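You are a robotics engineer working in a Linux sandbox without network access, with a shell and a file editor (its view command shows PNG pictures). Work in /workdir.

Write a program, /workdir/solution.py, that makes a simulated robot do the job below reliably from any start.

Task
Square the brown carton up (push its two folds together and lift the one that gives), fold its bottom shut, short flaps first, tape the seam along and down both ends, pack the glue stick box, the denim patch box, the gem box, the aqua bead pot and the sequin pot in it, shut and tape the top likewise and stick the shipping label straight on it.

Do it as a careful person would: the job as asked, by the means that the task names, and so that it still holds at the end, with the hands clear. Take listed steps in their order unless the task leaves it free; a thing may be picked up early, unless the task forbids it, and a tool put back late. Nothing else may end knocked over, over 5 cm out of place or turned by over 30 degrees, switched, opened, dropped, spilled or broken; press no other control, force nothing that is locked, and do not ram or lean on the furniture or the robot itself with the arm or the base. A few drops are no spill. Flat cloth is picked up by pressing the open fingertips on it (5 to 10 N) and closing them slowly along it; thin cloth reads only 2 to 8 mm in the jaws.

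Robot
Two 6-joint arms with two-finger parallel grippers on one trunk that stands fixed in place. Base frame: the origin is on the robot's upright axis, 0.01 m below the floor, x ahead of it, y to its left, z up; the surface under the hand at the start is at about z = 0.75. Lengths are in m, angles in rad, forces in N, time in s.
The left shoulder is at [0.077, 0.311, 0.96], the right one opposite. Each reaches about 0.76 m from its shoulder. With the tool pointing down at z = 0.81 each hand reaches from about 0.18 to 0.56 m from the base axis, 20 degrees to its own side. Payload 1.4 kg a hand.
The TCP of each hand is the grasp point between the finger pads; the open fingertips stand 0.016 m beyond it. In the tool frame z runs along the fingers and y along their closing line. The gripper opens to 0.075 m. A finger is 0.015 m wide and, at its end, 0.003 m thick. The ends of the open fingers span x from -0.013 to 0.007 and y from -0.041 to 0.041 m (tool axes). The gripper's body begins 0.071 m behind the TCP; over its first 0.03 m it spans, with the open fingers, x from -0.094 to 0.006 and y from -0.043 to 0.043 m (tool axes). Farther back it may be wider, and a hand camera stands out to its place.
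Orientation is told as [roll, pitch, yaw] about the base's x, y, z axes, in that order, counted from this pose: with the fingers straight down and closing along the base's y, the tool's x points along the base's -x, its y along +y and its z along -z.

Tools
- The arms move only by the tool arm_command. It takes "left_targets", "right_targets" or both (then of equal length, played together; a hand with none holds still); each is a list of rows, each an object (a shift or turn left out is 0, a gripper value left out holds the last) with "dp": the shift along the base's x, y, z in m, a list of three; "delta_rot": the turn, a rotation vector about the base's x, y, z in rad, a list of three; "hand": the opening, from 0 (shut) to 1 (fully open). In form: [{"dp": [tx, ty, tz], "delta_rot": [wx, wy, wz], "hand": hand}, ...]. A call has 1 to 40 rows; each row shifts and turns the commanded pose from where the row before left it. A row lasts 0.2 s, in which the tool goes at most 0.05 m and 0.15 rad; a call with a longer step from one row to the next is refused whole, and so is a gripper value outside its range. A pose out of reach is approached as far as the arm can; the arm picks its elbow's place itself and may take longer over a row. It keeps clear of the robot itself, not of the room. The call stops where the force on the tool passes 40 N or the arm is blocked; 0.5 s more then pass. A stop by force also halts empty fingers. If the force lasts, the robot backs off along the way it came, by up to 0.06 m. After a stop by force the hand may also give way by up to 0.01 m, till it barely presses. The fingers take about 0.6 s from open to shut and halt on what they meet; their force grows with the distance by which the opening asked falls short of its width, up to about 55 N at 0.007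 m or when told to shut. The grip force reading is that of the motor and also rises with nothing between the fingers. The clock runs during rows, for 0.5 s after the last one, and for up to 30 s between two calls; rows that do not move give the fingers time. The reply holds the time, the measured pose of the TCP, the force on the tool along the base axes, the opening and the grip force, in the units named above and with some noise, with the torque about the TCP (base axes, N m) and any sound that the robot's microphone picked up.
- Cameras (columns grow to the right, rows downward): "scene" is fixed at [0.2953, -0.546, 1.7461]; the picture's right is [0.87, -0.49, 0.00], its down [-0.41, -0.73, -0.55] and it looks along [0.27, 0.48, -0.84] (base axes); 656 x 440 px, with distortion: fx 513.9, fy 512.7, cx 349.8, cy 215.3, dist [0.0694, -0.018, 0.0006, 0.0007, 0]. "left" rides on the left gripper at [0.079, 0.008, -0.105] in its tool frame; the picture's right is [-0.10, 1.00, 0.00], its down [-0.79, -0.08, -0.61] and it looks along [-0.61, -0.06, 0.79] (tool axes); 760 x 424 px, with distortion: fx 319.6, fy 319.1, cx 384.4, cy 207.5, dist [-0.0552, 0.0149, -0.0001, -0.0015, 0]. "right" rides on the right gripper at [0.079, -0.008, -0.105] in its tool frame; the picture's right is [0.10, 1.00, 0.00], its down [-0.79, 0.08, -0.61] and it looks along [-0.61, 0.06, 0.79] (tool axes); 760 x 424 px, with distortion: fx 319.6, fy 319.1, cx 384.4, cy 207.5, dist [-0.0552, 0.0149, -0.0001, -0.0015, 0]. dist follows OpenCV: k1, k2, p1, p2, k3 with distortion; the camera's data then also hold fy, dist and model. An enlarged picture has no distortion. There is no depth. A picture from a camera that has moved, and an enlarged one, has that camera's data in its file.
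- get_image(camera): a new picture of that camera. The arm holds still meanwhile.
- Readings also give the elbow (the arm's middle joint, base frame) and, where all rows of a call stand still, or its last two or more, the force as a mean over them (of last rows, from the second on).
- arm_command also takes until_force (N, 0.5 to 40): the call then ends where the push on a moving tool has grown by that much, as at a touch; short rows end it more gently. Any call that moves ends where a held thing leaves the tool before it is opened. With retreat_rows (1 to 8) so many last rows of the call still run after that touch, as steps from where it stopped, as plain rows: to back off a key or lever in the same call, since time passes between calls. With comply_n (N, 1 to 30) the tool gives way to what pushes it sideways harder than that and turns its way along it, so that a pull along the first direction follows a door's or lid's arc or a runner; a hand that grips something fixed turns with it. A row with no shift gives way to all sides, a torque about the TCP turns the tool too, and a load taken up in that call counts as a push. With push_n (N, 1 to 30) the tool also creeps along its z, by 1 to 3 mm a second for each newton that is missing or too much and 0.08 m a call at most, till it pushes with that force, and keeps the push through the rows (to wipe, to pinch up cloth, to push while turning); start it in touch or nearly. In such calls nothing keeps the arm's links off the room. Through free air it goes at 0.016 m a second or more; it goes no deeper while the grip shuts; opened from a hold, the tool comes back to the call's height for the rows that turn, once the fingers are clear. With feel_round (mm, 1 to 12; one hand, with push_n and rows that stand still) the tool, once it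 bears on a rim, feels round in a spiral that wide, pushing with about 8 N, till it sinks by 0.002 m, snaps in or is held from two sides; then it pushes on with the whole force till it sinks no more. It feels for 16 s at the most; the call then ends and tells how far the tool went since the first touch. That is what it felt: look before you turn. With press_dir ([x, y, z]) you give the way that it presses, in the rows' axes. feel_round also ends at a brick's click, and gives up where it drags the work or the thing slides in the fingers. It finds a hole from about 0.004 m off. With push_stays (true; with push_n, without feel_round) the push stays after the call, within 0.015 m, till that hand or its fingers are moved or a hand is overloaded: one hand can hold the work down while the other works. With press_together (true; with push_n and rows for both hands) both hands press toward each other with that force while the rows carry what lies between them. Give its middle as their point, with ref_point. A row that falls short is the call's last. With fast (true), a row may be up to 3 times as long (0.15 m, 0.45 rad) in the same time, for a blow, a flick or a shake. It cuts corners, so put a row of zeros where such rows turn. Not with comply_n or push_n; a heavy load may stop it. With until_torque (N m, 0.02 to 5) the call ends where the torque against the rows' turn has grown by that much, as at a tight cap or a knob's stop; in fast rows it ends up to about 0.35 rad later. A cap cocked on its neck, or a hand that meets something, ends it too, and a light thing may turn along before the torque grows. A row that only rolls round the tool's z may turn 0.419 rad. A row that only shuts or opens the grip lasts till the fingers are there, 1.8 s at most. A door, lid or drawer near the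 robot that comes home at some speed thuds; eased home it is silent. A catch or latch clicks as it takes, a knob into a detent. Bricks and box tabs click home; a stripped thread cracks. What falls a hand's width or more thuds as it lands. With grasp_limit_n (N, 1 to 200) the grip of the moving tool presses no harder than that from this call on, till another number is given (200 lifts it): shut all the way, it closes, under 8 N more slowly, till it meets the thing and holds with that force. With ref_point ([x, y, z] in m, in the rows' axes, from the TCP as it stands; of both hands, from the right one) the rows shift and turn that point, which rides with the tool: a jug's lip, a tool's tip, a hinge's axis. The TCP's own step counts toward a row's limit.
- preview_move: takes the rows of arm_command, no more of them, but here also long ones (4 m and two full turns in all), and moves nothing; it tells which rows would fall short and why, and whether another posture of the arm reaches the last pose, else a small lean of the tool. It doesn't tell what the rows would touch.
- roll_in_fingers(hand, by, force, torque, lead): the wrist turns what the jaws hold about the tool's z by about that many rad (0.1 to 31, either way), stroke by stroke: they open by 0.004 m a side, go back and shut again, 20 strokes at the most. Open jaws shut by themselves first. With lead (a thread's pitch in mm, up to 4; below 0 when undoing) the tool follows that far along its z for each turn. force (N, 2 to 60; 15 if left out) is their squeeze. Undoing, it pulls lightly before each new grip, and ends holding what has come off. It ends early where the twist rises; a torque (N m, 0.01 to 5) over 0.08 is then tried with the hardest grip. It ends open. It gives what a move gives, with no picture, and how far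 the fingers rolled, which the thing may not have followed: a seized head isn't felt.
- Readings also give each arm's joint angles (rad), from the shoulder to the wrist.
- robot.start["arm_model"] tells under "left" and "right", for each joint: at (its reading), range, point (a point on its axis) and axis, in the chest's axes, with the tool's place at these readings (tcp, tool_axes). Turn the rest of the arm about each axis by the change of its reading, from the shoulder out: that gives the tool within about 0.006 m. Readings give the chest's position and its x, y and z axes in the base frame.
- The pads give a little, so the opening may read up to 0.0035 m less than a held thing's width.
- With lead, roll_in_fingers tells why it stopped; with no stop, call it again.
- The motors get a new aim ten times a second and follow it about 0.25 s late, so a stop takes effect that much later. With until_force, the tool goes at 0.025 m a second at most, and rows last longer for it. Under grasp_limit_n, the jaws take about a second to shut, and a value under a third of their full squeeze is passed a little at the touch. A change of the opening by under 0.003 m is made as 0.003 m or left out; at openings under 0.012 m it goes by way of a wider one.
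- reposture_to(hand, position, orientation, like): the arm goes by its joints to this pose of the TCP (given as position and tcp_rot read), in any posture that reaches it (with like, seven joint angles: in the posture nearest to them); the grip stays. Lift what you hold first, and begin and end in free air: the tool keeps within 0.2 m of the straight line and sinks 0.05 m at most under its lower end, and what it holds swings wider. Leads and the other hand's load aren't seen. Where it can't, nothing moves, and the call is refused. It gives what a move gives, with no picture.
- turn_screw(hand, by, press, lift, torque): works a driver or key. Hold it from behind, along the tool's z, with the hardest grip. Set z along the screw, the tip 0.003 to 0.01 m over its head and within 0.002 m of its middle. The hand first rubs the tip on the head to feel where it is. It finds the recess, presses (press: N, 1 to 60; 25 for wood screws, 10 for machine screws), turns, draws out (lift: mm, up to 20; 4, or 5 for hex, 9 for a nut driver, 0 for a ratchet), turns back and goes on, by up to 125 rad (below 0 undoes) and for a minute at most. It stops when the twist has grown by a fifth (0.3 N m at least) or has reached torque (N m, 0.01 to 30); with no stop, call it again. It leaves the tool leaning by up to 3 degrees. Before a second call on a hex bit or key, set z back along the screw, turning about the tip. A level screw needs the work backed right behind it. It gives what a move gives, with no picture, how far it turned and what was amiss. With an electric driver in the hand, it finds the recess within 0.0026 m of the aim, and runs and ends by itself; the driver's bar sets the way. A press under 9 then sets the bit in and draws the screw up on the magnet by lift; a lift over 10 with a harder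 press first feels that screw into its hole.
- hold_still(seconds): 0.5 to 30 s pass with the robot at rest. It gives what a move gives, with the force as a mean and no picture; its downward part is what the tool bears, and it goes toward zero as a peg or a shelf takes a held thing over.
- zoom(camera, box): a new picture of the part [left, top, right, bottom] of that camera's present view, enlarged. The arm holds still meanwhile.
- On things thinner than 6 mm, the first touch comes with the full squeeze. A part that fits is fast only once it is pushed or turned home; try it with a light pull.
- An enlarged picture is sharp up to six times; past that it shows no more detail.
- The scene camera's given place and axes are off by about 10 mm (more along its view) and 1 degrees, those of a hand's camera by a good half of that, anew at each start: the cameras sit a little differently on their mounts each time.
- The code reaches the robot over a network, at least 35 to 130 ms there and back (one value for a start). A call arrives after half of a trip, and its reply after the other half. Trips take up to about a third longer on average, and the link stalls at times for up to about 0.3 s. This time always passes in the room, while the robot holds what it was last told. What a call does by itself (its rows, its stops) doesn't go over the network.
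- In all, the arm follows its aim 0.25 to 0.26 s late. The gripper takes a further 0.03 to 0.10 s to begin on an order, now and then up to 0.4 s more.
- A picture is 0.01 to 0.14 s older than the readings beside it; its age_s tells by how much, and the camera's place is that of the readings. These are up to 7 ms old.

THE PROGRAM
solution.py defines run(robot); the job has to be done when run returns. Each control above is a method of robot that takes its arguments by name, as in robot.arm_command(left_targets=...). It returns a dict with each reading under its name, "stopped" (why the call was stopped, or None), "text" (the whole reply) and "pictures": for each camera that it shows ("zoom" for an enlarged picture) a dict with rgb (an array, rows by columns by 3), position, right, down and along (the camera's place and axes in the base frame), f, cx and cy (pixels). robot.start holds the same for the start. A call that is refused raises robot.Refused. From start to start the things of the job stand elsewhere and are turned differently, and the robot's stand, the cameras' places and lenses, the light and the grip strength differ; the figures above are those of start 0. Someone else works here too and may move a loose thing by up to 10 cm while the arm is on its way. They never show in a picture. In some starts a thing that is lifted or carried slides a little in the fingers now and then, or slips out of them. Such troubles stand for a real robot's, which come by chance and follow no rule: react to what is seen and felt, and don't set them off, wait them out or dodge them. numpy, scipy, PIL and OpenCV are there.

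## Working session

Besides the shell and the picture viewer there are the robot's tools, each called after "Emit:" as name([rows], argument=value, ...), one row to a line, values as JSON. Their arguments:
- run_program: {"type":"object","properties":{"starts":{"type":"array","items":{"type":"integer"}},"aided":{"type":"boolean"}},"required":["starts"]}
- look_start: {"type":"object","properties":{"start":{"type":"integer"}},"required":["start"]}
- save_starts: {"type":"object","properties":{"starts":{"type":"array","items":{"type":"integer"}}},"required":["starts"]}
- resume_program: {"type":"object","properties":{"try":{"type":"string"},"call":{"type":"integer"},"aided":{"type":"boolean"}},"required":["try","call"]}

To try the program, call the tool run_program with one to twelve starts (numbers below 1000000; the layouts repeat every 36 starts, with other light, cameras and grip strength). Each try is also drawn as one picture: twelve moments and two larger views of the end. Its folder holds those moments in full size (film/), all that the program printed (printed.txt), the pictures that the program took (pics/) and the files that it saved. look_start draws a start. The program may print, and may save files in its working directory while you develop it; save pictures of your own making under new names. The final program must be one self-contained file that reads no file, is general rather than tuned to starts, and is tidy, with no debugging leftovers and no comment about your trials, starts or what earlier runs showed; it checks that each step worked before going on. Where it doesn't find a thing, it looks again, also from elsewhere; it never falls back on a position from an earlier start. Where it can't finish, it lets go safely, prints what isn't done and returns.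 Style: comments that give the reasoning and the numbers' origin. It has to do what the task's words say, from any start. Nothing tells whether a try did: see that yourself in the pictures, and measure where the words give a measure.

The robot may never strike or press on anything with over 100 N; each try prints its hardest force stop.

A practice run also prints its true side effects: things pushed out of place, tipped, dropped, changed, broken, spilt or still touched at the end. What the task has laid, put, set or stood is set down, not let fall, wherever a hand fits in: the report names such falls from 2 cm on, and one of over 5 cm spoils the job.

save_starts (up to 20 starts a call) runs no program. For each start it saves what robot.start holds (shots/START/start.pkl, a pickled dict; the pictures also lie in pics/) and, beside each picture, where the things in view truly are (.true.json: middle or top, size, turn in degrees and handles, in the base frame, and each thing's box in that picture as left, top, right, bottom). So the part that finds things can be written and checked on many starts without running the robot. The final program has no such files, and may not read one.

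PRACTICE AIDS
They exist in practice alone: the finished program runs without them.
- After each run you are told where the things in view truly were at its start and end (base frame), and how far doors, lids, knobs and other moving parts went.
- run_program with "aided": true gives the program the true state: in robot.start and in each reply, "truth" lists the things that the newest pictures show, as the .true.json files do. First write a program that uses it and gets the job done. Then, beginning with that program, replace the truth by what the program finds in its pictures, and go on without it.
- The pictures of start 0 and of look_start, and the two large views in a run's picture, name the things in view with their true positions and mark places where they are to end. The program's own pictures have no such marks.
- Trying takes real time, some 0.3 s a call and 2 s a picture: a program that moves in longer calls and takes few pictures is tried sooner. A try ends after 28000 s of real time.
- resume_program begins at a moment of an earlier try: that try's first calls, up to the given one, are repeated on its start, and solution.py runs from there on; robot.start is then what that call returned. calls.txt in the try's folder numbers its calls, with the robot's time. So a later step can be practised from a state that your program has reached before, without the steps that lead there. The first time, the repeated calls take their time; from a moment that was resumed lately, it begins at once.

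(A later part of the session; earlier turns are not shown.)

```bash
cd /workdir && cat dev/k70_carton.py
```

```text
# ----------------------------------------------------------------------------
# Squaring the carton up, carrying it and turning it over
# ----------------------------------------------------------------------------
# The right fingertip's way round the right wall's lower crease: corner angle (degrees), radius and distance outside
# the wall; the squeeze between the two folds (N); and the share of the left hand's leaning away and following that is done.
UNFOLDING = np.array([(2, 0.17, 0.01, 3, 0), (2, 0.17, 0.01, 20, 0), (6, 0.17, 0.01, 21, 0), (14, 0.169, 0.012, 20, 0),
                      (30, 0.165, 0.012, 9, 0), (50, 0.163, 0.011, 4, 0.2), (70, 0.159, 0.009, 2, 0.5), (90, 0.155, 0.006, 1, 0.8),
                      (110, 0.155, 0.006, 1, 1), (124, 0.155, 0.006, 1, 1), (135, 0.155, 0.006, 1, 1)])
SET_TIME = 50  # s; a crease keeps 0.6 of the angle that it was bent to, and two thirds if it is held there so long
PINCH_FORCE = 7.0
FLAP_OPENING, FLAP_GRIP = 0.04, 25.0


def plan_unfolding(bench, follow):
    """The left tip follows by that much, to get room for leaning away from the left wall as it comes over."""
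    carton = bench.carton
    rows = UNFOLDING[UNFOLDING[:, 0] * DEG > carton.corner - 8 * DEG]
    angle, radius, outside, squeeze, done = np.vstack([rows[:1], rows[:1], rows]).T
    angle, done = angle * DEG, done - done[0]
    apart, above = np.zeros((2, len(angle)))
    apart[:2], above[0] = 0.014, 0.05
    fold = carton.pose @ Pose(vec(0, LONG / 2 - follow * done, -CARD))
    right = vec(0, -LONG - apart, CARD + above) + apply(rot(-EX, angle), vec(0, -radius, -outside))
    along, across = fold.R[0].T[:2]
    # The right fingers lean over their fold and the left ones away from theirs, so that it is the right fold that rises.
    cost = tilt(ATTITUDES) ** 2 + 3 * dot(ATTITUDES[..., 1], along) ** 2
    to_go = 62 * DEG - np.arctan2(-ATTITUDES[..., 2] @ across, -ATTITUDES[:, 2, 2])
    left = Pose(fold @ vec(0, 0.004 + apart, above + 0.004 * done), rot(-along, to_go[:, None] * done / done[-1]) @ ATTITUDES[:, None])
    options = {LEFT: (left @ Pose(-TIP), cost + excess(overhang(ATTITUDES, -across), -0.17, 0.05)),
               RIGHT: (Pose(fold @ right, ATTITUDES[:, None]) @ Pose(-TIP), cost + ((overhang(ATTITUDES, across) - 0.15) / 0.05) ** 2)}
    # Beyond 115 degrees the left wall may lean on the left hand: that takes about 1 N.
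    states = [carton.changed(carton.pose @ Pose(-follow * share * EY), min(a, 115 * DEG)) for a, share in zip(angle, done)]
    score, plan = bench.weigh(options, dict.fromkeys(SIDES, 0), [state.boxes() for state in states], touched=(CARTON, BOARD))
    return score + (follow / 0.1) ** 2, (plan, squeeze, states[-1].sheared(np.pi / 2))


def square_up(bench):
    """Push the two folds together, lift the right one, and take it well past square, since the creases spring back."""
    arms = bench.arms
    if bench.carton.corner > 78 * DEG:
        return

    def plans(bench=bench):
        return [plan_unfolding(bench, follow) for follow in (0, 0.04, 0.08)]

    def rate(bench):
        return min(score for score, _ in plans(bench))

    if rate(bench) > 3:
        bring_carton(bench, None, rate, lambda x, y, yaw: ((x - 0.44) / 0.06) ** 2 + ((y + 0.08) / 0.1) ** 2 + ((yaw - 10) / 20) ** 2)
    plan, squeeze, squared = approach(bench, CARTON, "square the carton up", plans, 0)
    flat, across = bench.carton, bench.carton.pose.R[:, 1]
    arms.settle(*SIDES, tolerance=0.003, tries=2)
    arms.move(step_of(plan, 1), speed=0.06)
    for k, force in list(enumerate(squeeze))[2:]:
        push = {LEFT: -force * across - (2 + force / 5) * (force > 1) * EZ, RIGHT: force * across}
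        if force > squeeze[k - 1]:
            arms.stay(push=push, rows=6)
        else:
            arms.move(step_of(plan, k), speed=0.06, push=push)
        behind = [(arms.pose(side).p - arms.aim[side].p) @ across for side in SIDES]
        require(behind[0] - behind[1] < 0.032, "neither fold gives")
    bench.carton = squared
    bench.wait(SET_TIME)
    arms.move({RIGHT: [*plan[RIGHT][-2:-4:-1], plan[RIGHT][-4].shifted(-0.07 * across)]}, speed=0.08, push=dict.fromkeys(SIDES, ZERO))
    arms.move({LEFT: plan[LEFT][-1].shifted(0.025 * across + 0.04 * EZ)}, speed=0.08)
    find_carton(bench, squared.sheared(50 * DEG), flat)
    require(bench.carton.corner > 78 * DEG, "the carton does not stay square")


def upright(x, y, yaw, end):
    """The pose of the carton's middle when it stands with `end` up. At yaw 0 a long wall faces the robot."""
    return Pose(vec(x, y, 0), rot(EZ, yaw) @ rot(EY, np.pi / 2 if end == BOTTOM else -np.pi / 2))


def crowding(bench, points, gap):
    """The cost of the carton, given by points all over it, having less than `gap` to the other things."""
    return excess((bench.clutter + bench.things(bench.places)).distance(points).min(-1), gap, -gap / 2)


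def footing(bench, middle):
    """The cost of the carton's middle being near the table's front edge."""
    return excess((bench.edge.inv() @ middle)[..., 0], 0.1, -0.035)


def flap_grips(width):
    """Ways to take a flap in the jaws, in the flap's frame, and their costs."""
    across, slant, face = grid(np.linspace(-1, 1, 5), np.arange(-60, 61, 10) * DEG, (-1, 1))
    grips = Pose(vec(FLAP - 0.022, across * (width / 2 - 0.038), 0), rot(EZ, slant) @ axes(-EX, face[:, None] * EY))
    return grips, 0.5 * slant**2 + 0.2 * across**2


def plan_carries(bench, goal, cost, end):
    """Scored plans for taking the carton to `goal` by an open flap at `end`, just clear of the table."""
    carton = bench.carton
    states = ([carton] * 2 + [carton.put(carton.middle.toward(goal, share), bench.table + 0.016) for share in np.linspace(0, 1, 5)]
              + [carton.put(goal, bench.table)] * 2)
    way, boxes = stacked([state.pose for state in states]), [state.boxes() for state in states]
    points = (way @ carton.pose.inv())[:, None] @ boxes[0].balls()[:, :3]
    cost = cost + crowding(bench, points[3:], 0.014).max() + crowding(bench, points[-1], 0.025) + footing(bench, goal.p)
    grips, costs = flap_grips(vec(LONG, SHORT, LONG, SHORT)[:, None])
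    is_open = np.broadcast_to(carton.flaps[end, :, None] < 25 * DEG, grips.shape)
    grips = (carton.pose.inv() @ carton.flap_frames()[end, :, None] @ grips[None].shifted(vec((0.05, 0), 0, 0)[:, None, None]))[:, is_open]
    strokes = way @ grips[np.r_[0, [1] * (len(way) - 2), 0], np.arange(grips.shape[1])[:, None]]
    # The pads hold little twist, so the weight must not have a long lever about their closing line.
    lever = np.abs(dot(np.cross(stacked([state.middle for state in states]).p - strokes.p, EZ), strokes.R[..., 1])).max(1)
    plans = [bench.weigh({side: (strokes, cost + np.resize(costs, len(strokes)) + excess(lever, 0.03, 0.025))}, {side: FLAP_OPENING}, boxes, (), True) for side in SIDES]
    return [(score, (plan, states[-1])) for score, plan in plans]


def grip_flaps(bench, plan):
    """Slip the jaws over the flaps' edges and shut them. The card reads 3 mm."""
    bench.arms.settle(*plan, tolerance=0.004, tries=2)
    bench.arms.move(step_of(plan, 1), speed=0.06)
    bench.arms.stay(dict.fromkeys(plan, 0), rows=1, grasp_limit_n=FLAP_GRIP)
    require(all(0.0015 < bench.arms.opening(side) < 0.007 for side in plan), "the jaws missed the flap")


def carry_by_flap(bench, goals, end):
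    """Set the carton's middle at the best of the `goals` (poses with their costs)."""
    arms = bench.arms
    plan, carried = approach(bench, CARTON, "carry the carton", lambda: sum((plan_carries(bench, *goal, end) for goal in goals), []), FLAP_OPENING)
    (side, stroke), = plan.items()
    grip_flaps(bench, plan)
    before, bench.carton = bench.carton, carried
    arms.move({side: stroke[2:-1]}, speed=0.1)
    arms.stay({side: FLAP_OPENING}, rows=1)
    arms.move({side: arms.aim[side] @ stroke[-2].inv() @ stroke[-1]}, speed=0.1)
    find_carton(bench, before)


def plan_slide(bench, goal, cost):
    carton = bench.carton
    states = [carton.put(carton.middle.toward(goal, share), bench.table) for share in (0, 0, 0.33, 0.67, 1, 1)]
    way, shape = stacked([state.middle for state in states]), carton.boxes().at(carton.middle.inv())
    points = way[:, None] @ shape.balls()[:, :3]
    cost = cost + crowding(bench, points[2:], 0.014).max() + footing(bench, goal.p)
    off, options = vec(1, 0, 0, 0, 0, 1)[:, None], {}
    left = way.R[..., 1] * np.sign(way.R[:, 1, 1].mean())
    for side, out in zip(SIDES, (left, -left)):
        tips = vec(*way.p.T[:2], bench.table + 0.004) + out * (shape.corners()[..., 1].max() + 0.016 * off) + 0.05 * off * EZ
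        options[side] = (Pose(tips, ATTITUDES[:, None]) @ Pose(-TIP),
                         cost / 2 + tilt(ATTITUDES) ** 2 + excess(overhang(ATTITUDES[:, None], -out[:, None]).min(1), -0.4, -0.2))
    score, plan = bench.weigh(options, dict.fromkeys(SIDES, 0), [state.boxes() for state in states], (CARTON, BOARD))
    return score, (plan, left, states[-1])


def slide_carton(bench, goals):
    """Slide the carton to the best of the `goals`, between two fingertips low on its ends."""
    arms = bench.arms
    plan, left, slid = approach(bench, CARTON, "slide the carton", lambda: [plan_slide(bench, *goal) for goal in goals], 0)
    arms.settle(*SIDES, tolerance=0.004, tries=2)
    arms.move({side: plan[side][0].shifted(-0.05 * EZ) for side in SIDES}, speed=0.06)
    before, bench.carton = bench.carton, slid
    for k in range(1, len(left) - 1):
        arms.move(step_of(plan, k), speed=0.04, push={side: MIRROR[side] * 3 * left[k] - EZ for side in SIDES})
    arms.move({side: plan[side][-1].shifted(-0.045 * EZ) for side in SIDES}, speed=0.04, push=dict.fromkeys(SIDES, ZERO))
    arms.move(step_of(plan, -1), speed=0.08)
    find_carton(bench, before)


def choose_site(bench, posture, rate, wish):
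    """The best place for the carton, and its score. `rate` scores the work there, and sites near `wish` are tried first."""
    x, y, yaw = grid(np.arange(0.34, 0.55, 0.02), np.arange(-0.24, 0.15, 0.02), np.arange(-28, 64, 7) * DEG)
    sites = planar(x, y, 0, yaw)
    points = sites[:, None] @ bench.carton.put(posture, bench.table).boxes().balls(0.03)[:, :3]
    costs = wish(x, y, yaw / DEG) + crowding(bench, points, 0.035) + footing(bench, sites.p)
    best = (HOPELESS, None, None)
    for _ in range(25):
        k = costs.argmin()
        if costs[k] + 2.5 > best[0]:
            break
        score = rate(bench.supposing(carton=bench.carton.put(sites[k] @ posture, bench.table)))
        best = min(best, (costs[k] + score, sites[k] @ posture, score), key=lambda scored: scored[0])
        costs += min(score, 4) * np.exp(-(length(vec(x - x[k], y - y[k], 0.15 * (yaw - yaw[k]))) / 0.03) ** 2)
    require(best[1] is not None, "there is no room for the carton")
    return best[1:]


def rate_standing_up(bench, end):
    goals = [upright(*bench.carton.middle.p[:2], yaw, end) for yaw in np.arange(0, 360, 30) * DEG]
    return min(score for goal in goals for score, _ in plan_carries(bench, goal, 0, end))


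def bring_carton(bench, end, rate, wish):
    """Get the carton to where the work ahead can be done: carried by a flap with `end` up, or if that is None, slid as it is."""
    if end not in (None, bench.carton.up) and rate_standing_up(bench, end) > 3:
        bring_carton(bench, None, lambda there: rate_standing_up(there, end), lambda x, y, yaw: ((x - 0.46) / 0.06) ** 2 + ((y + 0.04) / 0.1) ** 2 + ((yaw - 21) / 20) ** 2)
    middle = bench.carton.middle
    posture = Pose(R=rot(EZ, np.arctan(middle.R[0, 1] / middle.R[1, 1])) @ middle.R) if end is None else upright(0, 0, 0, end)
    site, score = choose_site(bench, posture, rate, wish)
    # What the wrist can't do in one go is done by way of another pose, the less readily the more often.
    for detour in (1.5, 3, 6, 12, None):
        if end in (None, bench.carton.up) and rate(bench) + footing(bench, bench.carton.middle.p) < score + footing(bench, site.p) + (detour or 12) ** 0.7:
            return
        require(detour, "the carton can't be brought to where the hands reach it")
        if end is None:
            slide_carton(bench, [(site, 0), (bench.carton.middle.toward(site, 0.5), detour)])
        else:
            carry_by_flap(bench, [(site.turned(turn * EZ).shifted(shift), 0.3 * abs(wrap(turn, np.pi)) + detour * (abs(wrap(turn, np.pi)) + length(shift) > 0.01))
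                                  for turn in np.arange(0, 360, 30) * DEG for shift in (ZERO, 0.05 * EX, -0.05 * EY)], end)


def plan_roll(bench, wall, shift, turn):
    """Scored plan for rolling the upturned carton onto a long `wall`, to end shifted and turned about the vertical."""
    carton, start = bench.carton, bench.carton.middle
    way_round = 1 if wall == BACK_WALL else -1
    shape, axis = carton.boxes().at(start.inv()), start.R[:, 1] * way_round
    edge, hinge = vec(HINGE[0] + FLAP, 0, way_round * (SHORT / 2 + CARD)), vec(-0.022, 0, -way_round * 0.06)
    end = carton.put(start.turned(axis * np.pi / 2).turned(turn * EZ).shifted(shift), bench.table).middle
    # Held there, it hangs tipped by some 30 degrees. Once it is well past the dead point of 43, its edge slides back.
    early = end.shifted(-0.055 * end.R[:, 0])
    landing = early.turned(np.outer(vec(-60, -40, -19) * DEG, rot(EZ, turn) @ axis), early @ edge)
    hanging = start.turned(30 * DEG * axis, start @ hinge)
    hanging = hanging.shifted((bench.table + 0.025 - (hanging @ edge)[2]) * EZ)
    way = stacked([start, start, hanging, landing[0].shifted(0.025 * EZ), *landing, end, end])
    cost = (crowding(bench, way[2:, None] @ shape.balls()[:, :3], 0.025).max() + footing(bench, early @ edge + 0.05 * EX)
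            + footing(bench, end.p) + turn**2)
    gaps = np.r_[0.035, np.zeros(len(way) - 2), 0.035]
    turned = rot(EZ, turn * (np.arange(len(way)) > 2) * vec(0, 0.5, 1)[:, None, None]) @ ATTITUDES[:, None]
    turned = turned.reshape(-1, len(way), 3, 3)
    options, inward = {}, {}
    for side, short in carton.left_to_right(SHORT_WALLS).items():
        out = 1 if short == LEFT_WALL else -1
        inward[side] = -out * way.R[..., 1]
        tips = Pose(way @ (hinge + out * vec(0, LONG / 2 + CARD + gaps, 0)), turned)
        options[side] = tips @ Pose(-TIP), cost / 2 + 3 * (1 - dot(turned[..., 2], inward[side]).min(-1))
    score, plan = bench.weigh(options, dict.fromkeys(SIDES, 0), [shape.at(pose) for pose in way])
    lying = carton.put(end, bench.table)
    if score < HOPELESS:  # from there it has to be stood up by a flap
        score += min(rate_standing_up(bench.supposing(carton=lying), TOP), 3)
    return score, (plan, inward, lying)


def roll_over(bench):
    """Two shut fingertips on the short walls make a hinge, by which the carton is rolled over its lower edge."""
    arms = bench.arms
    if bench.carton.up != BOTTOM:
        return

    def plans():
        middle, yaw = bench.carton.middle.p, bench.carton.lid.yaw - np.pi / 2
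        far = max(LONG_WALLS, key=lambda wall: bench.carton.walls().p[wall, 0])
        return [plan_roll(bench, far, vec(x - middle[0], y, 0), to * DEG - yaw) for x, y, to in zip(*grid((0.45, 0.5), (-0.03, 0.02), (0, 25)))]

    plan, inward, lying = approach(bench, CARTON, "turn the carton over", plans, 0)
    arms.settle(*SIDES, tolerance=0.004, tries=2)
    arms.move(step_of(plan, 1), speed=0.04)
    before, bench.carton = bench.carton, lying
    for k in range(1, len(plan[LEFT]) - 1):
        arms.move(step_of(plan, k), speed=0.05, push={side: PINCH_FORCE * inward[side][k] for side in SIDES})
    arms.stay(push=dict.fromkeys(SIDES, ZERO), rows=3)
    arms.move(step_of(plan, -1), speed=0.06)
    find_carton(bench, before)
    require(bench.carton.up != BOTTOM, "the carton fell back")
```

```bash
cd /workdir && cat dev/k75_flaps.py dev/k80_tape.py
```

```text
# ----------------------------------------------------------------------------
# Folding the flaps
# ----------------------------------------------------------------------------
def plan_splay(bench):
    carton = bench.carton
    states = [carton] * 2 + [carton.changed(flaps={(TOP, SHORT_WALLS): angle * DEG}) for angle in (-18, -36, -54, -26, -26)]
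    grips, cost = flap_grips(SHORT)
    off = vec(np.r_[0.04, np.zeros(len(states) - 2), 0.04], 0, 0)
    options = {side: (stacked([state.flap_frames()[TOP, wall] for state in states]) @ grips[:, None].shifted(off), cost)
               for side, wall in carton.left_to_right(SHORT_WALLS).items()}
    score, plan = bench.weigh(options, dict.fromkeys(SIDES, FLAP_OPENING), [state.boxes() for state in states])
    return score, (plan, states[-1])


def splay_flaps(bench):
    """Bend the short top flaps outward, each in one hand's jaws: the hand with its camera is nearly as long as the carton."""
    arms = bench.arms
    plan, splayed = approach(bench, CARTON, "bend the flaps out", lambda: [plan_splay(bench)], FLAP_OPENING)
    grip_flaps(bench, plan)
    bench.carton = splayed
    arms.move({side: plan[side][2:-1] for side in SIDES}, speed=0.04)
    arms.stay(dict.fromkeys(SIDES, FLAP_OPENING), rows=1)
    arms.move(step_of(plan, -1), speed=0.1)
    find_carton(bench)


def two_tip_strokes(frames):
    """Ways for two open fingertips to follow a flap's outer face through its `frames`, and their costs."""
    first, last, twist, untwist, face = grid(np.arange(-60, 21, 10) * DEG, np.arange(0, 61, 10) * DEG,
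                                             *[np.arange(-30, 31, 10) * DEG] * 2, (0, np.pi))
    share = np.linspace(0, 1, len(frames))
    lean, twist = [a[:, None] + (b - a)[:, None] * share for a, b in ((first, last), (twist, untwist))]
    tips = Pose(vec(0.069 - 0.03 * np.abs(twist), 0, -CARD / 2), rot(EZ, twist) @ rot(EY, lean) @ rot(EZ, face)[:, None])
    # Leaning more than 45 degrees away from the camera, the fingers would lie on their sloping edges.
    on_edge = excess(lean[:, -1] * np.cos(face), 35 * DEG, 10 * DEG)
    return frames @ tips @ Pose(-TIP), (1 - np.cos(lean) + 3 * twist**2).mean(-1) + on_edge


def one_tip_strokes(frames):
    """The same for shut fingertips, which may come from any side."""
    follow = frames[-1].turn_to(frames) * vec(0, 0.3)[:, None, None, None]
    turned = (rot(follow) @ ATTITUDES[:, None]).reshape(-1, len(frames), 3, 3)
    strokes = Pose(frames @ (0.062, 0, -CARD / 2), turned) @ Pose(-TIP)
    return strokes, 1 - dot(turned[..., 2], frames.R[..., 2]).mean(-1)


# Folds of the short flaps: angle, strokes, opening and seconds of holding. An open tube would shear under
# single tips, so there two tips a side begin. To stay in, a flap has to be pushed far into the carton.
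FIRST_FOLD = 75 * DEG, two_tip_strokes, 0.07, 0.5
DEEP_FOLD = 122 * DEG, one_tip_strokes, 0.0, 30


def plan_fold(bench, fold):
    angle, strokes, opening, _ = fold
    carton, end = bench.carton.sheared(np.pi / 2), bench.carton.up
    angles = np.linspace(carton.flaps[end, SHORT_WALLS], angle, 7)
    states = [carton.changed(flaps={(end, SHORT_WALLS): pair}) for pair in (angles[0] - 22 * DEG, *angles)]
    frames = {side: stacked([state.flap_frames()[end, wall] for state in states]) for side, wall in carton.left_to_right(SHORT_WALLS).items()}
    boxes = [state.boxes() for state in states[1:2] + states[1:]]
    score, plan = bench.weigh({side: strokes(frames[side]) for side in SIDES}, dict.fromkeys(SIDES, opening), boxes)
    return score, (plan, frames, carton.changed(flaps={(end, SHORT_WALLS): 0.7 * angle}))


def fold_pair(bench, fold):
    """Fold both short flaps at once, so that the two pushes cancel and the carton stays where it is."""
    arms, (*_, opening, hold) = bench.arms, fold
    plan, frames, folded = approach(bench, CARTON, "fold the short flaps", lambda: [plan_fold(bench, fold)], opening)
    before, bench.carton = bench.carton, folded
    for k, force in enumerate((0, 2, 3, 4, 4.5, 5, 6), 1):  # a short flap's crease yields at 4.8 N
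        arms.move(step_of(plan, k), speed=0.06, push={side: force * frames[side].R[k, :, 2] for side in SIDES})
    bench.wait(hold)
    arms.move({side: plan[side][-2:0:-1] for side in SIDES}, speed=0.1, push=dict.fromkeys(SIDES, ZERO))
    find_carton(bench, before)


def near_and_far(carton):
    return sorted(LONG_WALLS, key=lambda wall: -carton.walls().p[wall] @ carton.lid.R[:, 1])


def plan_tuck(bench):
    """The left jaws start the far long flap, while the right tip holds its short flap down: 10 degrees proud, it would jam."""
    end, wall, short = bench.carton.up, near_and_far(bench.carton)[1], bench.carton.left_to_right(SHORT_WALLS)[RIGHT]
    carton = bench.carton.changed(flaps={(end, short): 95 * DEG})
    states = [carton] * 2 + [carton.changed(flaps={(end, wall): angle * DEG}) for angle in (18, 36)]
    grips, cost = flap_grips(LONG)
    off = vec(0.045, 0, 0, 0)
    folds = stacked([state.flap_frames()[end, wall] for state in states]) @ grips[:, None].shifted(vec(off, 0, 0))
    across, attitude = grid((-0.04, -0.025, 0.025, 0.04), range(len(ATTITUDES)))
    tips = carton.flap_frames()[end, short] @ vec(0.052, across[:, None], -CARD / 2 - off)
    holds = Pose(tips, ATTITUDES[attitude, None]) @ Pose(-TIP)
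    score, plan = bench.weigh({LEFT: (folds, cost), RIGHT: (holds, 0.3 * tilt(ATTITUDES[attitude]) ** 2)},
                              {LEFT: 0.02, RIGHT: 0}, [state.boxes() for state in states])
    return score, (plan, states[-1])


def shut_flap(bench, wall, side):
    """Push a long flap shut and keep it pressed down. The other hand has hold of the carton and pushes back."""
    arms, carton, end, brace = bench.arms, bench.carton, bench.carton.up, OTHER[side]
    angles = np.linspace(carton.flaps[end, wall], 89 * DEG, 7)
    states = [carton.changed(flaps={(end, wall): angle}) for angle in np.r_[angles[0] - 25 * DEG, angles]]
    frames = stacked([state.flap_frames()[end, wall] for state in states])
    plan = bench.choose("shut a long flap", {side: one_tip_strokes(frames)}, {side: 0}, [state.boxes() for state in states[1:2] + states[1:]])
    bench.travel(step_of(plan, 0), {side: 0})
    for k, force in enumerate((0, 6, 7, 7, 7, 7, 7), 1):  # a long flap's crease yields at 7 N
        push = force * frames.R[k, :, 2]
        arms.move(step_of(plan, k), speed=0.05, push={side: push, brace: (*-0.8 * push[:2], arms.push[brace][2])})
    arms.stay(push={side: -HOLD_FORCE * EZ}, rows=3)
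    bench.carton = states[-1]


def fold_long_flaps(bench):
    arms, end = bench.arms, bench.carton.up
    plan, tucked = approach(bench, CARTON, "fold a long flap", lambda: [plan_tuck(bench)], {LEFT: FLAP_OPENING, RIGHT: 0})
    before, (near, far) = bench.carton, near_and_far(bench.carton)
    arms.move({RIGHT: plan[RIGHT][1]}, speed=0.05, push={RIGHT: -1.5 * EZ})
    grip_flaps(bench, {LEFT: plan[LEFT]})
    arms.move({LEFT: plan[LEFT][2:]}, speed=0.04, push={LEFT: -3 * EZ})
    arms.move({RIGHT: plan[RIGHT][0]}, speed=0.1, push={RIGHT: ZERO})
    bench.carton = tucked
    shut_flap(bench, near, RIGHT)
    arms.move({LEFT: plan[LEFT][2]}, speed=0.05, push={LEFT: ZERO})
    arms.stay({LEFT: FLAP_OPENING}, rows=1)
    arms.move({LEFT: plan[LEFT][2].shifted(0.04 * EZ)}, speed=0.1)
    bench.carton = bench.carton.changed(flaps={(end, far): 16 * DEG})
    shut_flap(bench, far, LEFT)
    bench.wait(20)
    bench.carton = before.changed(flaps={(end, LONG_WALLS): 53 * DEG})
    arms.move({side: arms.aim[side].shifted(0.065 * EZ - 0.03 * before.walls().R[wall, :, 2])
               for side, wall in zip(SIDES, (far, near))}, speed=0.06, push=dict.fromkeys(SIDES, ZERO))
    find_carton(bench, before)


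# ----------------------------------------------------------------------------
# The tape gun
# ----------------------------------------------------------------------------
HANDLE_WIDTH, HANDLE_OPENING = 0.022, 0.05
# For taping the hand has to hold the gun the other way round than it can take it from where it lies.
CARRY_GRIPS = Pose((-0.09, -0.027, 0.024), down(0, np.arange(-10, 31, 5) * DEG))
TAPING_GRIP = Pose((-0.08, -0.027, 0.024), down(np.pi, 0))


def take_gun(bench, grips, *destinations):
    def plans():
        strokes = stacked([bench.places[GUN] @ grips @ Pose(-0.06 * EZ)] + [place @ grips for place in (bench.places[GUN], *destinations)], 1)
        score, plan = bench.without(GUN).weigh({RIGHT: (strokes, tilt(grips.R) ** 2)}, {RIGHT: HANDLE_OPENING}, alone=True)
        return [(score, (plan,))]

    plan, = approach(bench, GUN, "take the tape gun", plans, HANDLE_OPENING)
    bench.take(RIGHT, GUN, plan[RIGHT][1], HANDLE_WIDTH, 200)
    check_gun_in_hand(bench)


def check_gun_in_hand(bench):
    """See how the gun sits. The pads fix it across the handle, but it may slide and swing between them."""
    bench.check_hold(RIGHT)
    (_, pose, origin), (parts, inside, outside, _) = bench.held[RIGHT], LOOKS[GUN]
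    views, hand = bench.views(RIGHT), bench.arms.pose(RIGHT)
    x, quality = fit_outline(views, lambda x: hand @ nudge(x) @ pose @ parts, (0.01, 0.002, 0.006, 0.02, 0.1, 0.02), inside, outside, reaches=(40, 20, 10, 5, 5))
    if quality > GOOD_FIT:
        bench.note_hold(RIGHT, GUN, nudge(x) @ pose, origin)


def park_gun(bench):
    """Lay the gun crosswise at the right, out of the way and where the hand can take it either way round."""
    x, y, yaw = grid(np.arange(0.3, 0.53, 0.02), np.arange(-0.6, -0.35, 0.02), np.arange(-180, 180, 10) * DEG)
    places = planar(x, y, bench.table, yaw) @ Pose(-TAPING_GRIP.p * (1, 1, 0))
    points, others = places[:, None] @ GUN_SHAPE.balls()[:, :3], bench.without(GUN)
    cost = (((x - 0.39) / 0.1) ** 2 + excess(points[..., 1].max(-1), -0.45, 0.08) + crowding(others, points, 0.06)
            + excess(bench.carton.boxes().distance(points).min(-1), 0.1, -0.04) + footing(bench, places @ GUN_CENTRE + 0.03 * EX))
    grips = stacked([TAPING_GRIP, *CARRY_GRIPS[2::5]])
    plan = others.choose("park the tape gun", {RIGHT: (places[:, None] @ grips, cost)}, {RIGHT: HANDLE_OPENING})
    place = plan[RIGHT][0] @ TAPING_GRIP.inv()
    take_gun(bench, CARRY_GRIPS, place)
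    if bench.gun_home is None:
        bench.gun_home = bench.held[RIGHT][2]
    bench.set_down(RIGHT, place)


def return_gun(bench):
    home = bench.gun_home
    take_gun(bench, CARRY_GRIPS, home)
    bench.set_down(RIGHT, home)
    has_moved(bench, GUN, [RIGHT])
    require((home.gap(bench.places[GUN]) < (0.02, 0.15)).all(), "the tape gun is not back in its place")


def gun_on_lid(x, z, lean):
    return Pose(vec(x, 0, z), rot(-EY, lean) @ axes(EY, -EZ)) @ Pose(-ROLLER)


# The roller's way in the lid's frame: x, z, lean of the gun in degrees, and push along x and z.
END = LONG / 2 + CARD + ROLLER_RADIUS
ROLL_FORCE, HOLD_FORCE = 5.0, 12.0
UP_FIRST_END = [(-END - 0.035, -0.048, 40, 0, 0), (-END - 0.004, -0.05, 40, 0, 0), (-END, -0.052, 40, ROLL_FORCE, 0),
                (-END, -0.006, 40, ROLL_FORCE, 0), (-END, -0.006, 40, 0, 0), (-END + 0.002, 0.014, 25, 0, 0)]
FIRST_HALF = [(-0.116, 0.014, 10, 0, 0), (-0.114, 0.0125, 10, 0, -ROLL_FORCE), (-0.015, 0.0125, 10, 0, -ROLL_FORCE)]
SECOND_HALF = [(0.05, 0.0125, 10, 0, -ROLL_FORCE), (0.118, 0.0125, 0, 0, -ROLL_FORCE), (0.118, 0.0125, 0, 0, 0)]
DOWN_LAST_END = [(END + 0.006, 0.016, -30, 0, 0), (END + 0.008, -0.012, -54, 0, 0), (END, -0.012, -54, 0, 0),
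                 (END, -0.012, -54, -ROLL_FORCE, 0), (END, -0.062, -54, -ROLL_FORCE, 0)]
CUT = [(END, -0.07, -50, -2, 0), (END + 0.006, -0.07, -22, -2, 0)]
CLEAR = [(END + 0.03, -0.06, -22, 0, 0), (END + 0.03, 0.045, -12, 0, 0), (0.0, 0.05, 15, 0, 0)]


def gun_stroke(bench, way):
    x, z, lean = np.transpose(way)[:3]
    return bench.carton.lid @ gun_on_lid(x, z, lean * DEG) @ bench.held[RIGHT][1].inv()


def roll_tape(bench, way):
    for pose, (*_, along, up) in zip(gun_stroke(bench, way), way):
        bench.arms.move({RIGHT: pose}, speed=0.025 if along or up else 0.05, push={RIGHT: bench.carton.lid.R @ (along, 0, up)})
        bench.check_hold(RIGHT)


def plan_beside_gun(bench, way, holds, cost, opening):
    """The best of the left hand's `holds` on the lid (poses of its fingertips) while the gun goes its `way`."""
    gun = gun_stroke(bench, way[:1] + way)
    strokes = bench.carton.lid @ holds[:, None].shifted(vec(0, 0, np.r_[0.05, np.zeros(len(way))])) @ Pose(-TIP)
    return bench.weigh({RIGHT: (gun[None], 0), LEFT: (strokes, cost)}, {LEFT: opening, RIGHT: HANDLE_WIDTH})


def plan_straddle(bench):
    lean, twist, face = grid(np.arange(0, 60, 5) * DEG, np.arange(-20, 21, 10) * DEG, (0, np.pi))
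    holds = Pose((0.06, 0, 0), rot(EZ, twist) @ rot(EY, lean) @ rot(EZ, face) @ TOOL_DOWN)
    return plan_beside_gun(bench, FIRST_HALF, holds, (lean - 0.5) ** 2 + twist**2, FULL_OPENING)


def plan_pin(bench):
    x, attitude = grid((0.0, 0.05, 0.08, 0.105), range(len(ATTITUDES)))
    holds = Pose(vec(x, -0.066, 0), ATTITUDES[attitude])
    return plan_beside_gun(bench, SECOND_HALF[-1:] + DOWN_LAST_END[::2] + CUT[1:] + CLEAR[:2], holds, 0.5 * tilt(holds.R) ** 2, 0)


def as_taping(bench):
    """The bench as it will be, with the flaps down and the gun in the hand."""
    held = {RIGHT: (GUN, TAPING_GRIP.inv(), None), **bench.held}
    return bench.without(GUN).supposing(carton=bench.carton.changed(flaps={bench.carton.up: np.pi / 2}), held=held,
                                        load={LEFT: NO_BALLS, RIGHT: GUN_SHAPE.at(held[RIGHT][1]).balls()})


def rate_taping(bench):
    bench = as_taping(bench)
    first_end = bench.weigh({RIGHT: (gun_stroke(bench, UP_FIRST_END)[None], 0)}, {RIGHT: HANDLE_WIDTH}, alone=True)
    return first_end[0] + plan_straddle(bench)[0] + plan_pin(bench)[0]


def tape_seam(bench):
    """Up the right end, along the seam and down the left end, while the left hand holds the flaps down and steadies the carton."""
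    arms = bench.arms
    take_gun(bench, TAPING_GRIP[None])

    def plans():
        (score, hold), (more, pin) = plan_straddle(as_taping(bench)), plan_pin(as_taping(bench))
        return [(score + more, ({RIGHT: gun_stroke(bench, UP_FIRST_END), LEFT: hold[LEFT].shifted(0.02 * EZ)}, hold[LEFT], pin[LEFT]))]

    _, hold, pin = approach(bench, CARTON, "tape the seam", plans, {LEFT: FULL_OPENING})
    check_gun_in_hand(bench)
    ajar, shut = bench.carton, as_taping(bench).carton
    arms.move({LEFT: hold[1]}, speed=0.05, push={LEFT: -HOLD_FORCE * EZ})
    bench.carton = shut
    roll_tape(bench, UP_FIRST_END + FIRST_HALF)
    arms.stay(push={LEFT: ZERO}, rows=2)
    arms.move({LEFT: hold[0]})
    bench.rest(LEFT)
    roll_tape(bench, SECOND_HALF)
    bench.travel({LEFT: pin[0]}, {LEFT: 0})
    arms.move({LEFT: pin[1]}, speed=0.05)
    arms.stay(push={LEFT: -HOLD_FORCE * EZ})
    roll_tape(bench, DOWN_LAST_END + CUT + CLEAR[:2])
    arms.stay(push={LEFT: ZERO}, rows=2)
    arms.move({LEFT: pin[0]})
    bench.rest(LEFT)
    roll_tape(bench, CLEAR[2:])
    bench.set_down(RIGHT, bench.held[RIGHT][2])
    find_carton(bench, ajar)


def tape_holds(bench):
    """Whether the flaps are down and the tape shows along the seam and down both ends."""
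    lid = bench.carton.lid
    views = bench.look(lid.p - 0.02 * EZ, {LEFT: lid.R @ (1, 0.2, 0.7), RIGHT: lid.R @ (-1, 0.2, 0.7)}, 0.33)
    return (bench.carton.flaps[bench.carton.up] == np.pi / 2).all()
```

```bash
cd /workdir && cat dev/k85_pack.py dev/k90_label.py dev/k95_main.py
```

```text
# ----------------------------------------------------------------------------
# Packing
# ----------------------------------------------------------------------------
ITEM_GRIP = 12.0
# Two rows along the carton. The fingers' roots leave no room to set anything nearer to a long wall.
SLOTS = {"aqua bead pot": (-0.087, -0.034), "gem box": (-0.074, 0.036), "sequin pot": (-0.03, -0.034),
         "glue stick box": (0.03, 0.037), "denim patch box": (0.056, -0.033)}


def carton_floor(bench):
    return Pose(vec(*bench.carton.lid.p[:2], bench.table + 2 * CARD), bench.carton.lid.R)


def plan_packing(bench, name):
    (long, wide, high), (x, y), floor = ITEM_SIZES[name], SLOTS[name], carton_floor(bench)
    turn, lean, roll, along, inward = grid(np.arange(0, 360, 20 if long == wide else 180) * DEG, np.arange(-20, 41, 5) * DEG, np.arange(-18, 19, 6) * DEG,
                                           np.unique(np.linspace(-1, 1, 7) * (long / 2 - 0.014) * (long > wide)), vec(3, 8, 13) * DEG)
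    grip = Pose(vec(along, 0, max(0.02, high - 0.012)), down(0, lean))

    def rolled(angle, opening):
        """The jaws may close at a slant, since the thing rights itself; the lower fingertip has to stay over the ground."""
        return grip.turned(angle[:, None] * EX).shifted(np.outer(np.maximum(TIP[2] + 0.002 + opening / 2 * np.abs(angle) - grip.p[:, 2], 0), EZ))

    pick = bench.places[name] @ planar(0, 0, 0, turn) @ rolled(roll, FULL_OPENING)
    put = floor @ planar(x, y, 0, np.pi) @ rolled(-np.sign(y) * inward, wide)
    # On the way in, hand and camera keep to the middle; up there the arm reaches only with a leaning hand.
    aside = 0.6 * unit(floor.inv() @ ARM_ROOT[LEFT])[1]
    entry = [floor @ Pose(vec(-0.09 * np.sin(a), -0.07 * b, z), down(np.pi, a, b))
             for a, b, z in ((np.maximum(lean, 0.65), aside, 0.215), (np.maximum(lean, 0.3), 0.6 * aside, 0.11))]
    strokes = stacked([pick.shifted(0.05 * EZ), pick, *entry, put.shifted(0.04 * EZ), put], 1)
    cost = (roll / 0.2) ** 2 + (along / 0.06) ** 2 + lean**2 + (inward / 0.25) ** 2
    score, plan = bench.weigh({LEFT: (strokes, cost)}, {LEFT: wide - 0.01}, touched=(CARTON, name, BOARD), alone=True)
    return score, (plan,)


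def draw_nearer(bench, name):
    """Drag a thing that is too far to grip toward the left arm, with a fingertip pressed on it."""
    def plans():
        place, (long, wide, high) = bench.places[name], ITEM_SIZES[name]
        toward = unit((ARM_ROOT[LEFT] - place.p) * (1, 1, 0))
        tips = place @ vec(0, 0, high) + np.outer((0, 0, 0.07, 0.07), toward) + np.outer((0.04, 0, 0, 0.04), EZ)
        score, plan = bench.weigh({LEFT: (Pose(tips, ATTITUDES[:, None]) @ Pose(-TIP), tilt(ATTITUDES) ** 2)}, {LEFT: 0}, touched=(name, BOARD), alone=True)
        return [(score, (plan,))]

    stroke = approach(bench, name, f"reach the {name}", plans, 0)[0][LEFT]
    bench.arms.settle(LEFT)
    bench.arms.move({LEFT: stroke[1]}, speed=0.04, push={LEFT: -3 * EZ})
    bench.arms.move({LEFT: stroke[2]}, speed=0.04)
    bench.arms.move({LEFT: stroke[3]}, speed=0.06, push={LEFT: ZERO})
    find(bench, name, stroke[2].p)


def pack_item(bench, name):
    arms, wide = bench.arms, ITEM_SIZES[name][1]
    stroke = approach(bench, name, f"pack the {name}", lambda: [plan_packing(bench, name)], min(wide + 0.026, FULL_OPENING))[0][LEFT]
    bench.take(LEFT, name, stroke[1], wide - 0.001, ITEM_GRIP)
    bench.travel({LEFT: stroke[2]})
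    arms.move({LEFT: stroke[3:5]}, speed=0.06)
    arms.settle(LEFT, tolerance=0.003, tries=2)
    arms.move({LEFT: stroke[5]}, speed=0.04)
    bench.check_hold(LEFT)
    arms.stay({LEFT: wide + 0.008}, rows=1)
    bench.packed.append(bench.forget_hold(LEFT))
    arms.move({LEFT: stroke[4:1:-1]}, speed=0.08)
    find_carton(bench)


def rate_packing(bench):
    """How well the things would go in, if they lay within easy reach."""
    handy = planar(0.42, 0.38, bench.table + 0.05, np.pi / 2)
    return plan_splay(bench)[0] + sum(plan_packing(bench.supposing(places={name: handy}), name)[0] for name in SLOTS) / 2


def pack(bench):
    if not bench.packed:
        bring_carton(bench, TOP, rate_packing, lambda x, y, yaw: ((x - 0.42) / 0.05) ** 2 + (y / 0.08) ** 2 + ((yaw - 40) / 30) ** 2)
    if bench.carton.flaps[TOP, SHORT_WALLS].max() > -12 * DEG:
        splay_flaps(bench)
    for _ in range(len(SLOTS) + 3):
        scores = {name: plan_packing(bench, name)[0] for name in SLOTS if name in bench.places}
        if not scores:
            break
        name = min(scores, key=scores.get)
        if scores[name] > 8 and length((bench.places[name].p - ARM_ROOT[LEFT])[:2]) > 0.5:
            draw_nearer(bench, name)
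        else:
            pack_item(bench, name)
    bench.look(carton_floor(bench).p, {RIGHT: EZ}, 0.36)
    require(len(bench.packed) == len(SLOTS), "not all things are in the carton")


# ----------------------------------------------------------------------------
# The label
# ----------------------------------------------------------------------------
LABEL_OPENING, LABEL_GRIP, LABEL_PRESS = 0.025, 25.0, 6.0
LABEL_BITE = 0.014  # so far the jaws reach over the 0.024 that stand out from the feeder
LABEL_HANG = LABEL_LONG - LABEL_BITE
# The label droops from the jaws. It lands on its far edge, and the jaws come down round that edge by these angles.
LAYING = vec(45, 32, 20, 10, 4) * DEG


def laying_stroke(goal, tips):
    """The fingertips' poses `tips` on the label, led to where the label lies at `goal`, and then drawn off it."""
    arc = vec(LABEL_HANG * (1 - 0.99 * np.cos(LAYING)), 0, 0.99 * LABEL_HANG * np.sin(LAYING))
    off = np.r_[np.zeros(len(arc)), 1][:, None] * (0.008 * EZ - 0.03 * tips.R[..., None, :, 2])
    return goal @ Pose(tips.p[..., None, :] + np.vstack([arc, arc[-1]]) + off, (rot(EY, 20 * DEG) @ tips.R)[..., None, :, :]) @ Pose(-TIP)


def plan_label(bench):
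    """The best scored plan for laying the label lengthwise on a long flap, clear of the seam."""
    goals = [bench.carton.lid @ planar(0, y, 0, turn) for y in (-0.044, 0.044) for turn in (0, np.pi)]
    return min((plan_laying(bench, goal) for goal in goals), key=lambda scored: scored[0])


def plan_laying(bench, goal):
    slant, face = grid(np.arange(-50, 51, 5) * DEG, (-1, 1))
    tips = Pose(vec(LABEL_BITE - LABEL_LONG / 2, -0.022 * np.sin(slant), 0), rot(EZ, slant) @ axes(EX, face[:, None] * EY))
    pitched = Pose(tips.p, rot(EY, 15 * DEG) @ tips.R)[:, None].shifted([(-0.04, 0, 0.004), ZERO, (-0.015, 0, 0.075)])
    taking, laying = bench.places[FEEDER] @ LABEL_ON_FEEDER @ pitched @ Pose(-TIP), laying_stroke(goal, tips)
    strokes = Pose(np.hstack([taking.p, laying.p]), np.hstack([taking.R, laying.R]))
    score, plan = bench.weigh({RIGHT: (strokes, 2 * slant**2)}, {RIGHT: 0.012}, touched=(CARTON, FEEDER), alone=True)
    return score, (plan, goal)


def take_label(bench):
    """Pinch the label off its feeder. Returns the stroke that lays it on the carton, and its place there."""
    arms = bench.arms
    label = bench.places[FEEDER] @ LABEL_ON_FEEDER
    views = sum((bench.look(label.p, {RIGHT: label.R @ eye}, 0.24) for eye in ((-0.7, 0.7, 1), (-0.7, -0.7, 1), (-1, 0, 0.5))), [])
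    place, quality = fit_place(views, LOOKS[FEEDER][0], bench.places[FEEDER], *LOOKS[FEEDER][1:3], height=0.004)
    if quality < GOOD_FIT:
        find(bench, FEEDER, label.p)
        raise Failed("the label was not where it had been seen")
    bench.places[FEEDER] = place
    plan, goal = bench.decide("stick the label on", [plan_label(bench)])
    stroke = plan[RIGHT]
    bench.travel({RIGHT: stroke[0]}, {RIGHT: LABEL_OPENING})
    arms.move({RIGHT: stroke[0].toward(stroke[1], 0.5)}, speed=0.04)
    arms.settle(RIGHT)
    arms.move({RIGHT: stroke[1]}, speed=0.03)
    arms.settle(RIGHT, tries=2)
    arms.stay({RIGHT: 0}, rows=1, grasp_limit_n=LABEL_GRIP)
    slipped = stroke[1].inv() @ arms.pose(RIGHT)
    arms.move({RIGHT: stroke[2]}, speed=0.04)
    hanging = Boxes.spanning((-0.04, 0.05, -0.035, 0.035, -0.004, 0.004)).at(Pose(R=rot(EY, 25 * DEG)).shifted(-0.02 * EZ))
    bench.load[RIGHT] = hanging.at(stroke[1].inv() @ place @ LABEL_ON_FEEDER).balls()
    return stroke[3:] @ Pose(slipped.p * (1, 0, 1)), goal


def plan_dabs(bench, spots, opening):
    """Left-hand poses over and on each of the spots in turn."""
    tips = np.repeat(spots, 2, 0) + np.resize([0.012 * EZ, ZERO], (2 * len(spots), 3))
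    cost = tilt(ATTITUDES) ** 2 + (opening > 0) * 100 * (ATTITUDES[:, 2, 1] ** 2 + (ATTITUDES[..., 1] @ bench.carton.lid.R[:, 0]) ** 2)
    return bench.choose("press the label on", {LEFT: (Pose(tips, ATTITUDES[:, None]) @ Pose(-TIP), cost)}, {LEFT: opening})[LEFT]


def dab(bench, stroke):
    """Press spot by spot, since rubbing would drag the carton along. The last press stays."""
    for k in range(0, len(stroke), 2):
        bench.arms.move({LEFT: stroke[max(k - 2, 0):k + 1:2]}, speed=0.06, push={LEFT: ZERO})
        bench.arms.move({LEFT: stroke[k + 1]}, speed=0.02, push={LEFT: -LABEL_PRESS * EZ})


def stick_label(bench):
    arms, (x0, y0, _) = bench.arms, bench.carton.middle.p
    if plan_label(bench)[0] > 3:
        bring_carton(bench, None, lambda there: plan_label(there)[0], lambda x, y, yaw: ((x - x0) / 0.08) ** 2 + ((y - y0) / 0.08) ** 2 + ((yaw - 35) / 30) ** 2)
    bench.rest(LEFT)
    stroke, goal = take_label(bench)
    bench.travel({RIGHT: stroke[0]})
    arms.settle(RIGHT)
    bench.look(goal.p + 0.04 * EZ, {LEFT: goal.R @ (0.6, 0, 1)}, 0.26)
    arms.move({RIGHT: stroke[1:-1]}, speed=0.03)
    bench.load[RIGHT] = NO_BALLS
    hold = plan_dabs(bench, goal @ vec((0.042, 0.018, -0.006), 0, 0), 0)
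    bench.travel({LEFT: hold[0].shifted(0.03 * EZ)}, {LEFT: 0})
    dab(bench, hold)
    # The glue clings to the lower finger, which is drawn out from under the label while that is held.
    arms.move({RIGHT: stroke[-2].shifted(0.004 * EZ)}, {RIGHT: 0.012}, speed=0.01)
    arms.move({RIGHT: stroke[-1]}, speed=0.02)
    arms.move({LEFT: hold[-2].shifted(0.03 * EZ)}, speed=0.06, push={LEFT: ZERO})
    bench.rest(RIGHT)
    for opening in (0.016, 0.054):
        dabs = plan_dabs(bench, goal @ vec(np.linspace(0.046, -0.046, 5), 0, 0), opening)
        bench.travel({LEFT: dabs[0].shifted(0.02 * EZ)}, {LEFT: opening})
        dab(bench, dabs)
        arms.move({LEFT: dabs[-2].shifted(0.02 * EZ)}, speed=0.06, push={LEFT: ZERO})
    find_carton(bench)


# ----------------------------------------------------------------------------
# The job
# ----------------------------------------------------------------------------
def bring_to_taping(bench, end):
    """The left hand fits beside the gun only with the seam at a slant, which grows with the carton's place to the left."""
    bring_carton(bench, end, lambda there: rate_taping(there) + plan_tuck(there.supposing(carton=there.carton.changed(flaps={(end, SHORT_WALLS): 1.5})))[0],
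                 lambda x, y, yaw: ((x - 0.46) / 0.03) ** 2 + ((y + 0.02) / 0.06) ** 2 + ((yaw - 42 - 110 * y) / 7) ** 2)


def fold_short_flaps(bench, end):
    if end == TOP:
        bring_to_taping(bench, TOP)
    elif bench.carton.flaps[BOTTOM, SHORT_WALLS].min() < 30 * DEG:
        bring_carton(bench, BOTTOM, lambda there: plan_fold(there, FIRST_FOLD)[0], lambda x, y, yaw: ((x - 0.44) / 0.04) ** 2 + (y / 0.06) ** 2 + (yaw / 12) ** 2)
        fold_pair(bench, FIRST_FOLD)
        require(bench.carton.flaps[BOTTOM, SHORT_WALLS].min() > 30 * DEG, "a short flap stayed up")
    fold_pair(bench, DEEP_FOLD)
    require(bench.carton.flaps[end, SHORT_WALLS].min() > 70 * DEG, "a short flap sprang back")


def shut_long_flaps(bench, end):
    bring_to_taping(bench, end)
    fold_long_flaps(bench)
    require(bench.carton.flaps[end, LONG_WALLS].min() > 40 * DEG, "a long flap stayed up")


def tape(bench):
    tape_seam(bench)
    require(tape_holds(bench), "the tape does not hold all along")


JOB = [("finding the things", survey), ("laying the tape gun ready", park_gun), ("squaring the carton up", square_up),
       ("folding the short bottom flaps", lambda bench: fold_short_flaps(bench, BOTTOM)),
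       ("folding the long bottom flaps", lambda bench: shut_long_flaps(bench, BOTTOM)),
       ("taping the bottom", tape), ("turning the carton over", roll_over), ("packing", pack),
       ("folding the short top flaps", lambda bench: fold_short_flaps(bench, TOP)),
       ("folding the long top flaps", lambda bench: shut_long_flaps(bench, TOP)),
       ("taping the top", tape), ("sticking the label on", stick_label)]
TIDYING = "putting the tape gun back", return_gun
TRIES = 3


def back_off(bench):
    """Stop pushing, put back what is held, let go and bring both hands to rest, as far as that goes."""
    arms = bench.arms
    for side in SIDES:
        arms.stay(push={side: ZERO}, rows=2)
        arms.anchor(side)
    for side in sorted(SIDES, key=lambda side: side in bench.held):
        try:
            if side not in bench.held:
                arms.stay({side: min(arms.opening(side) + 0.012, FULL_OPENING)}, rows=1)
            bench.withdraw(side)
            if side in bench.held:
                bench.set_down(side, bench.held[side][2])
            bench.rest(side)
        except (Failed, bench.robot.Refused) as trouble:
            print(f"While backing off: {trouble}.")


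def look_again(bench):
    """After a mishap, see how the carton stands and where anything that was lost has got to."""
    find_carton(bench)
    for name in SHAPES:
        if name not in (*bench.places, *bench.packed):
            find(bench, name, bench.lost_at)


def attempt(bench, what, step):
    for again in range(TRIES):
        try:
            if again and step is not survey:
                look_again(bench)
            step(bench)
            return True
        except (Failed, bench.robot.Refused) as trouble:
            print(f"While {what}: {trouble}.")
            back_off(bench)
    return False


def run(robot):
    bench = Bench(robot)
    left_over = list(itertools.dropwhile(lambda step: attempt(bench, *step), JOB))
    if bench.gun_home is not None and not attempt(bench, *TIDYING):
        left_over.append(TIDYING)
    back_off(bench)
    print("Not done: " + ", ".join(what for what, _ in left_over) + "." if left_over else "The carton is packed, taped and labelled.")
```

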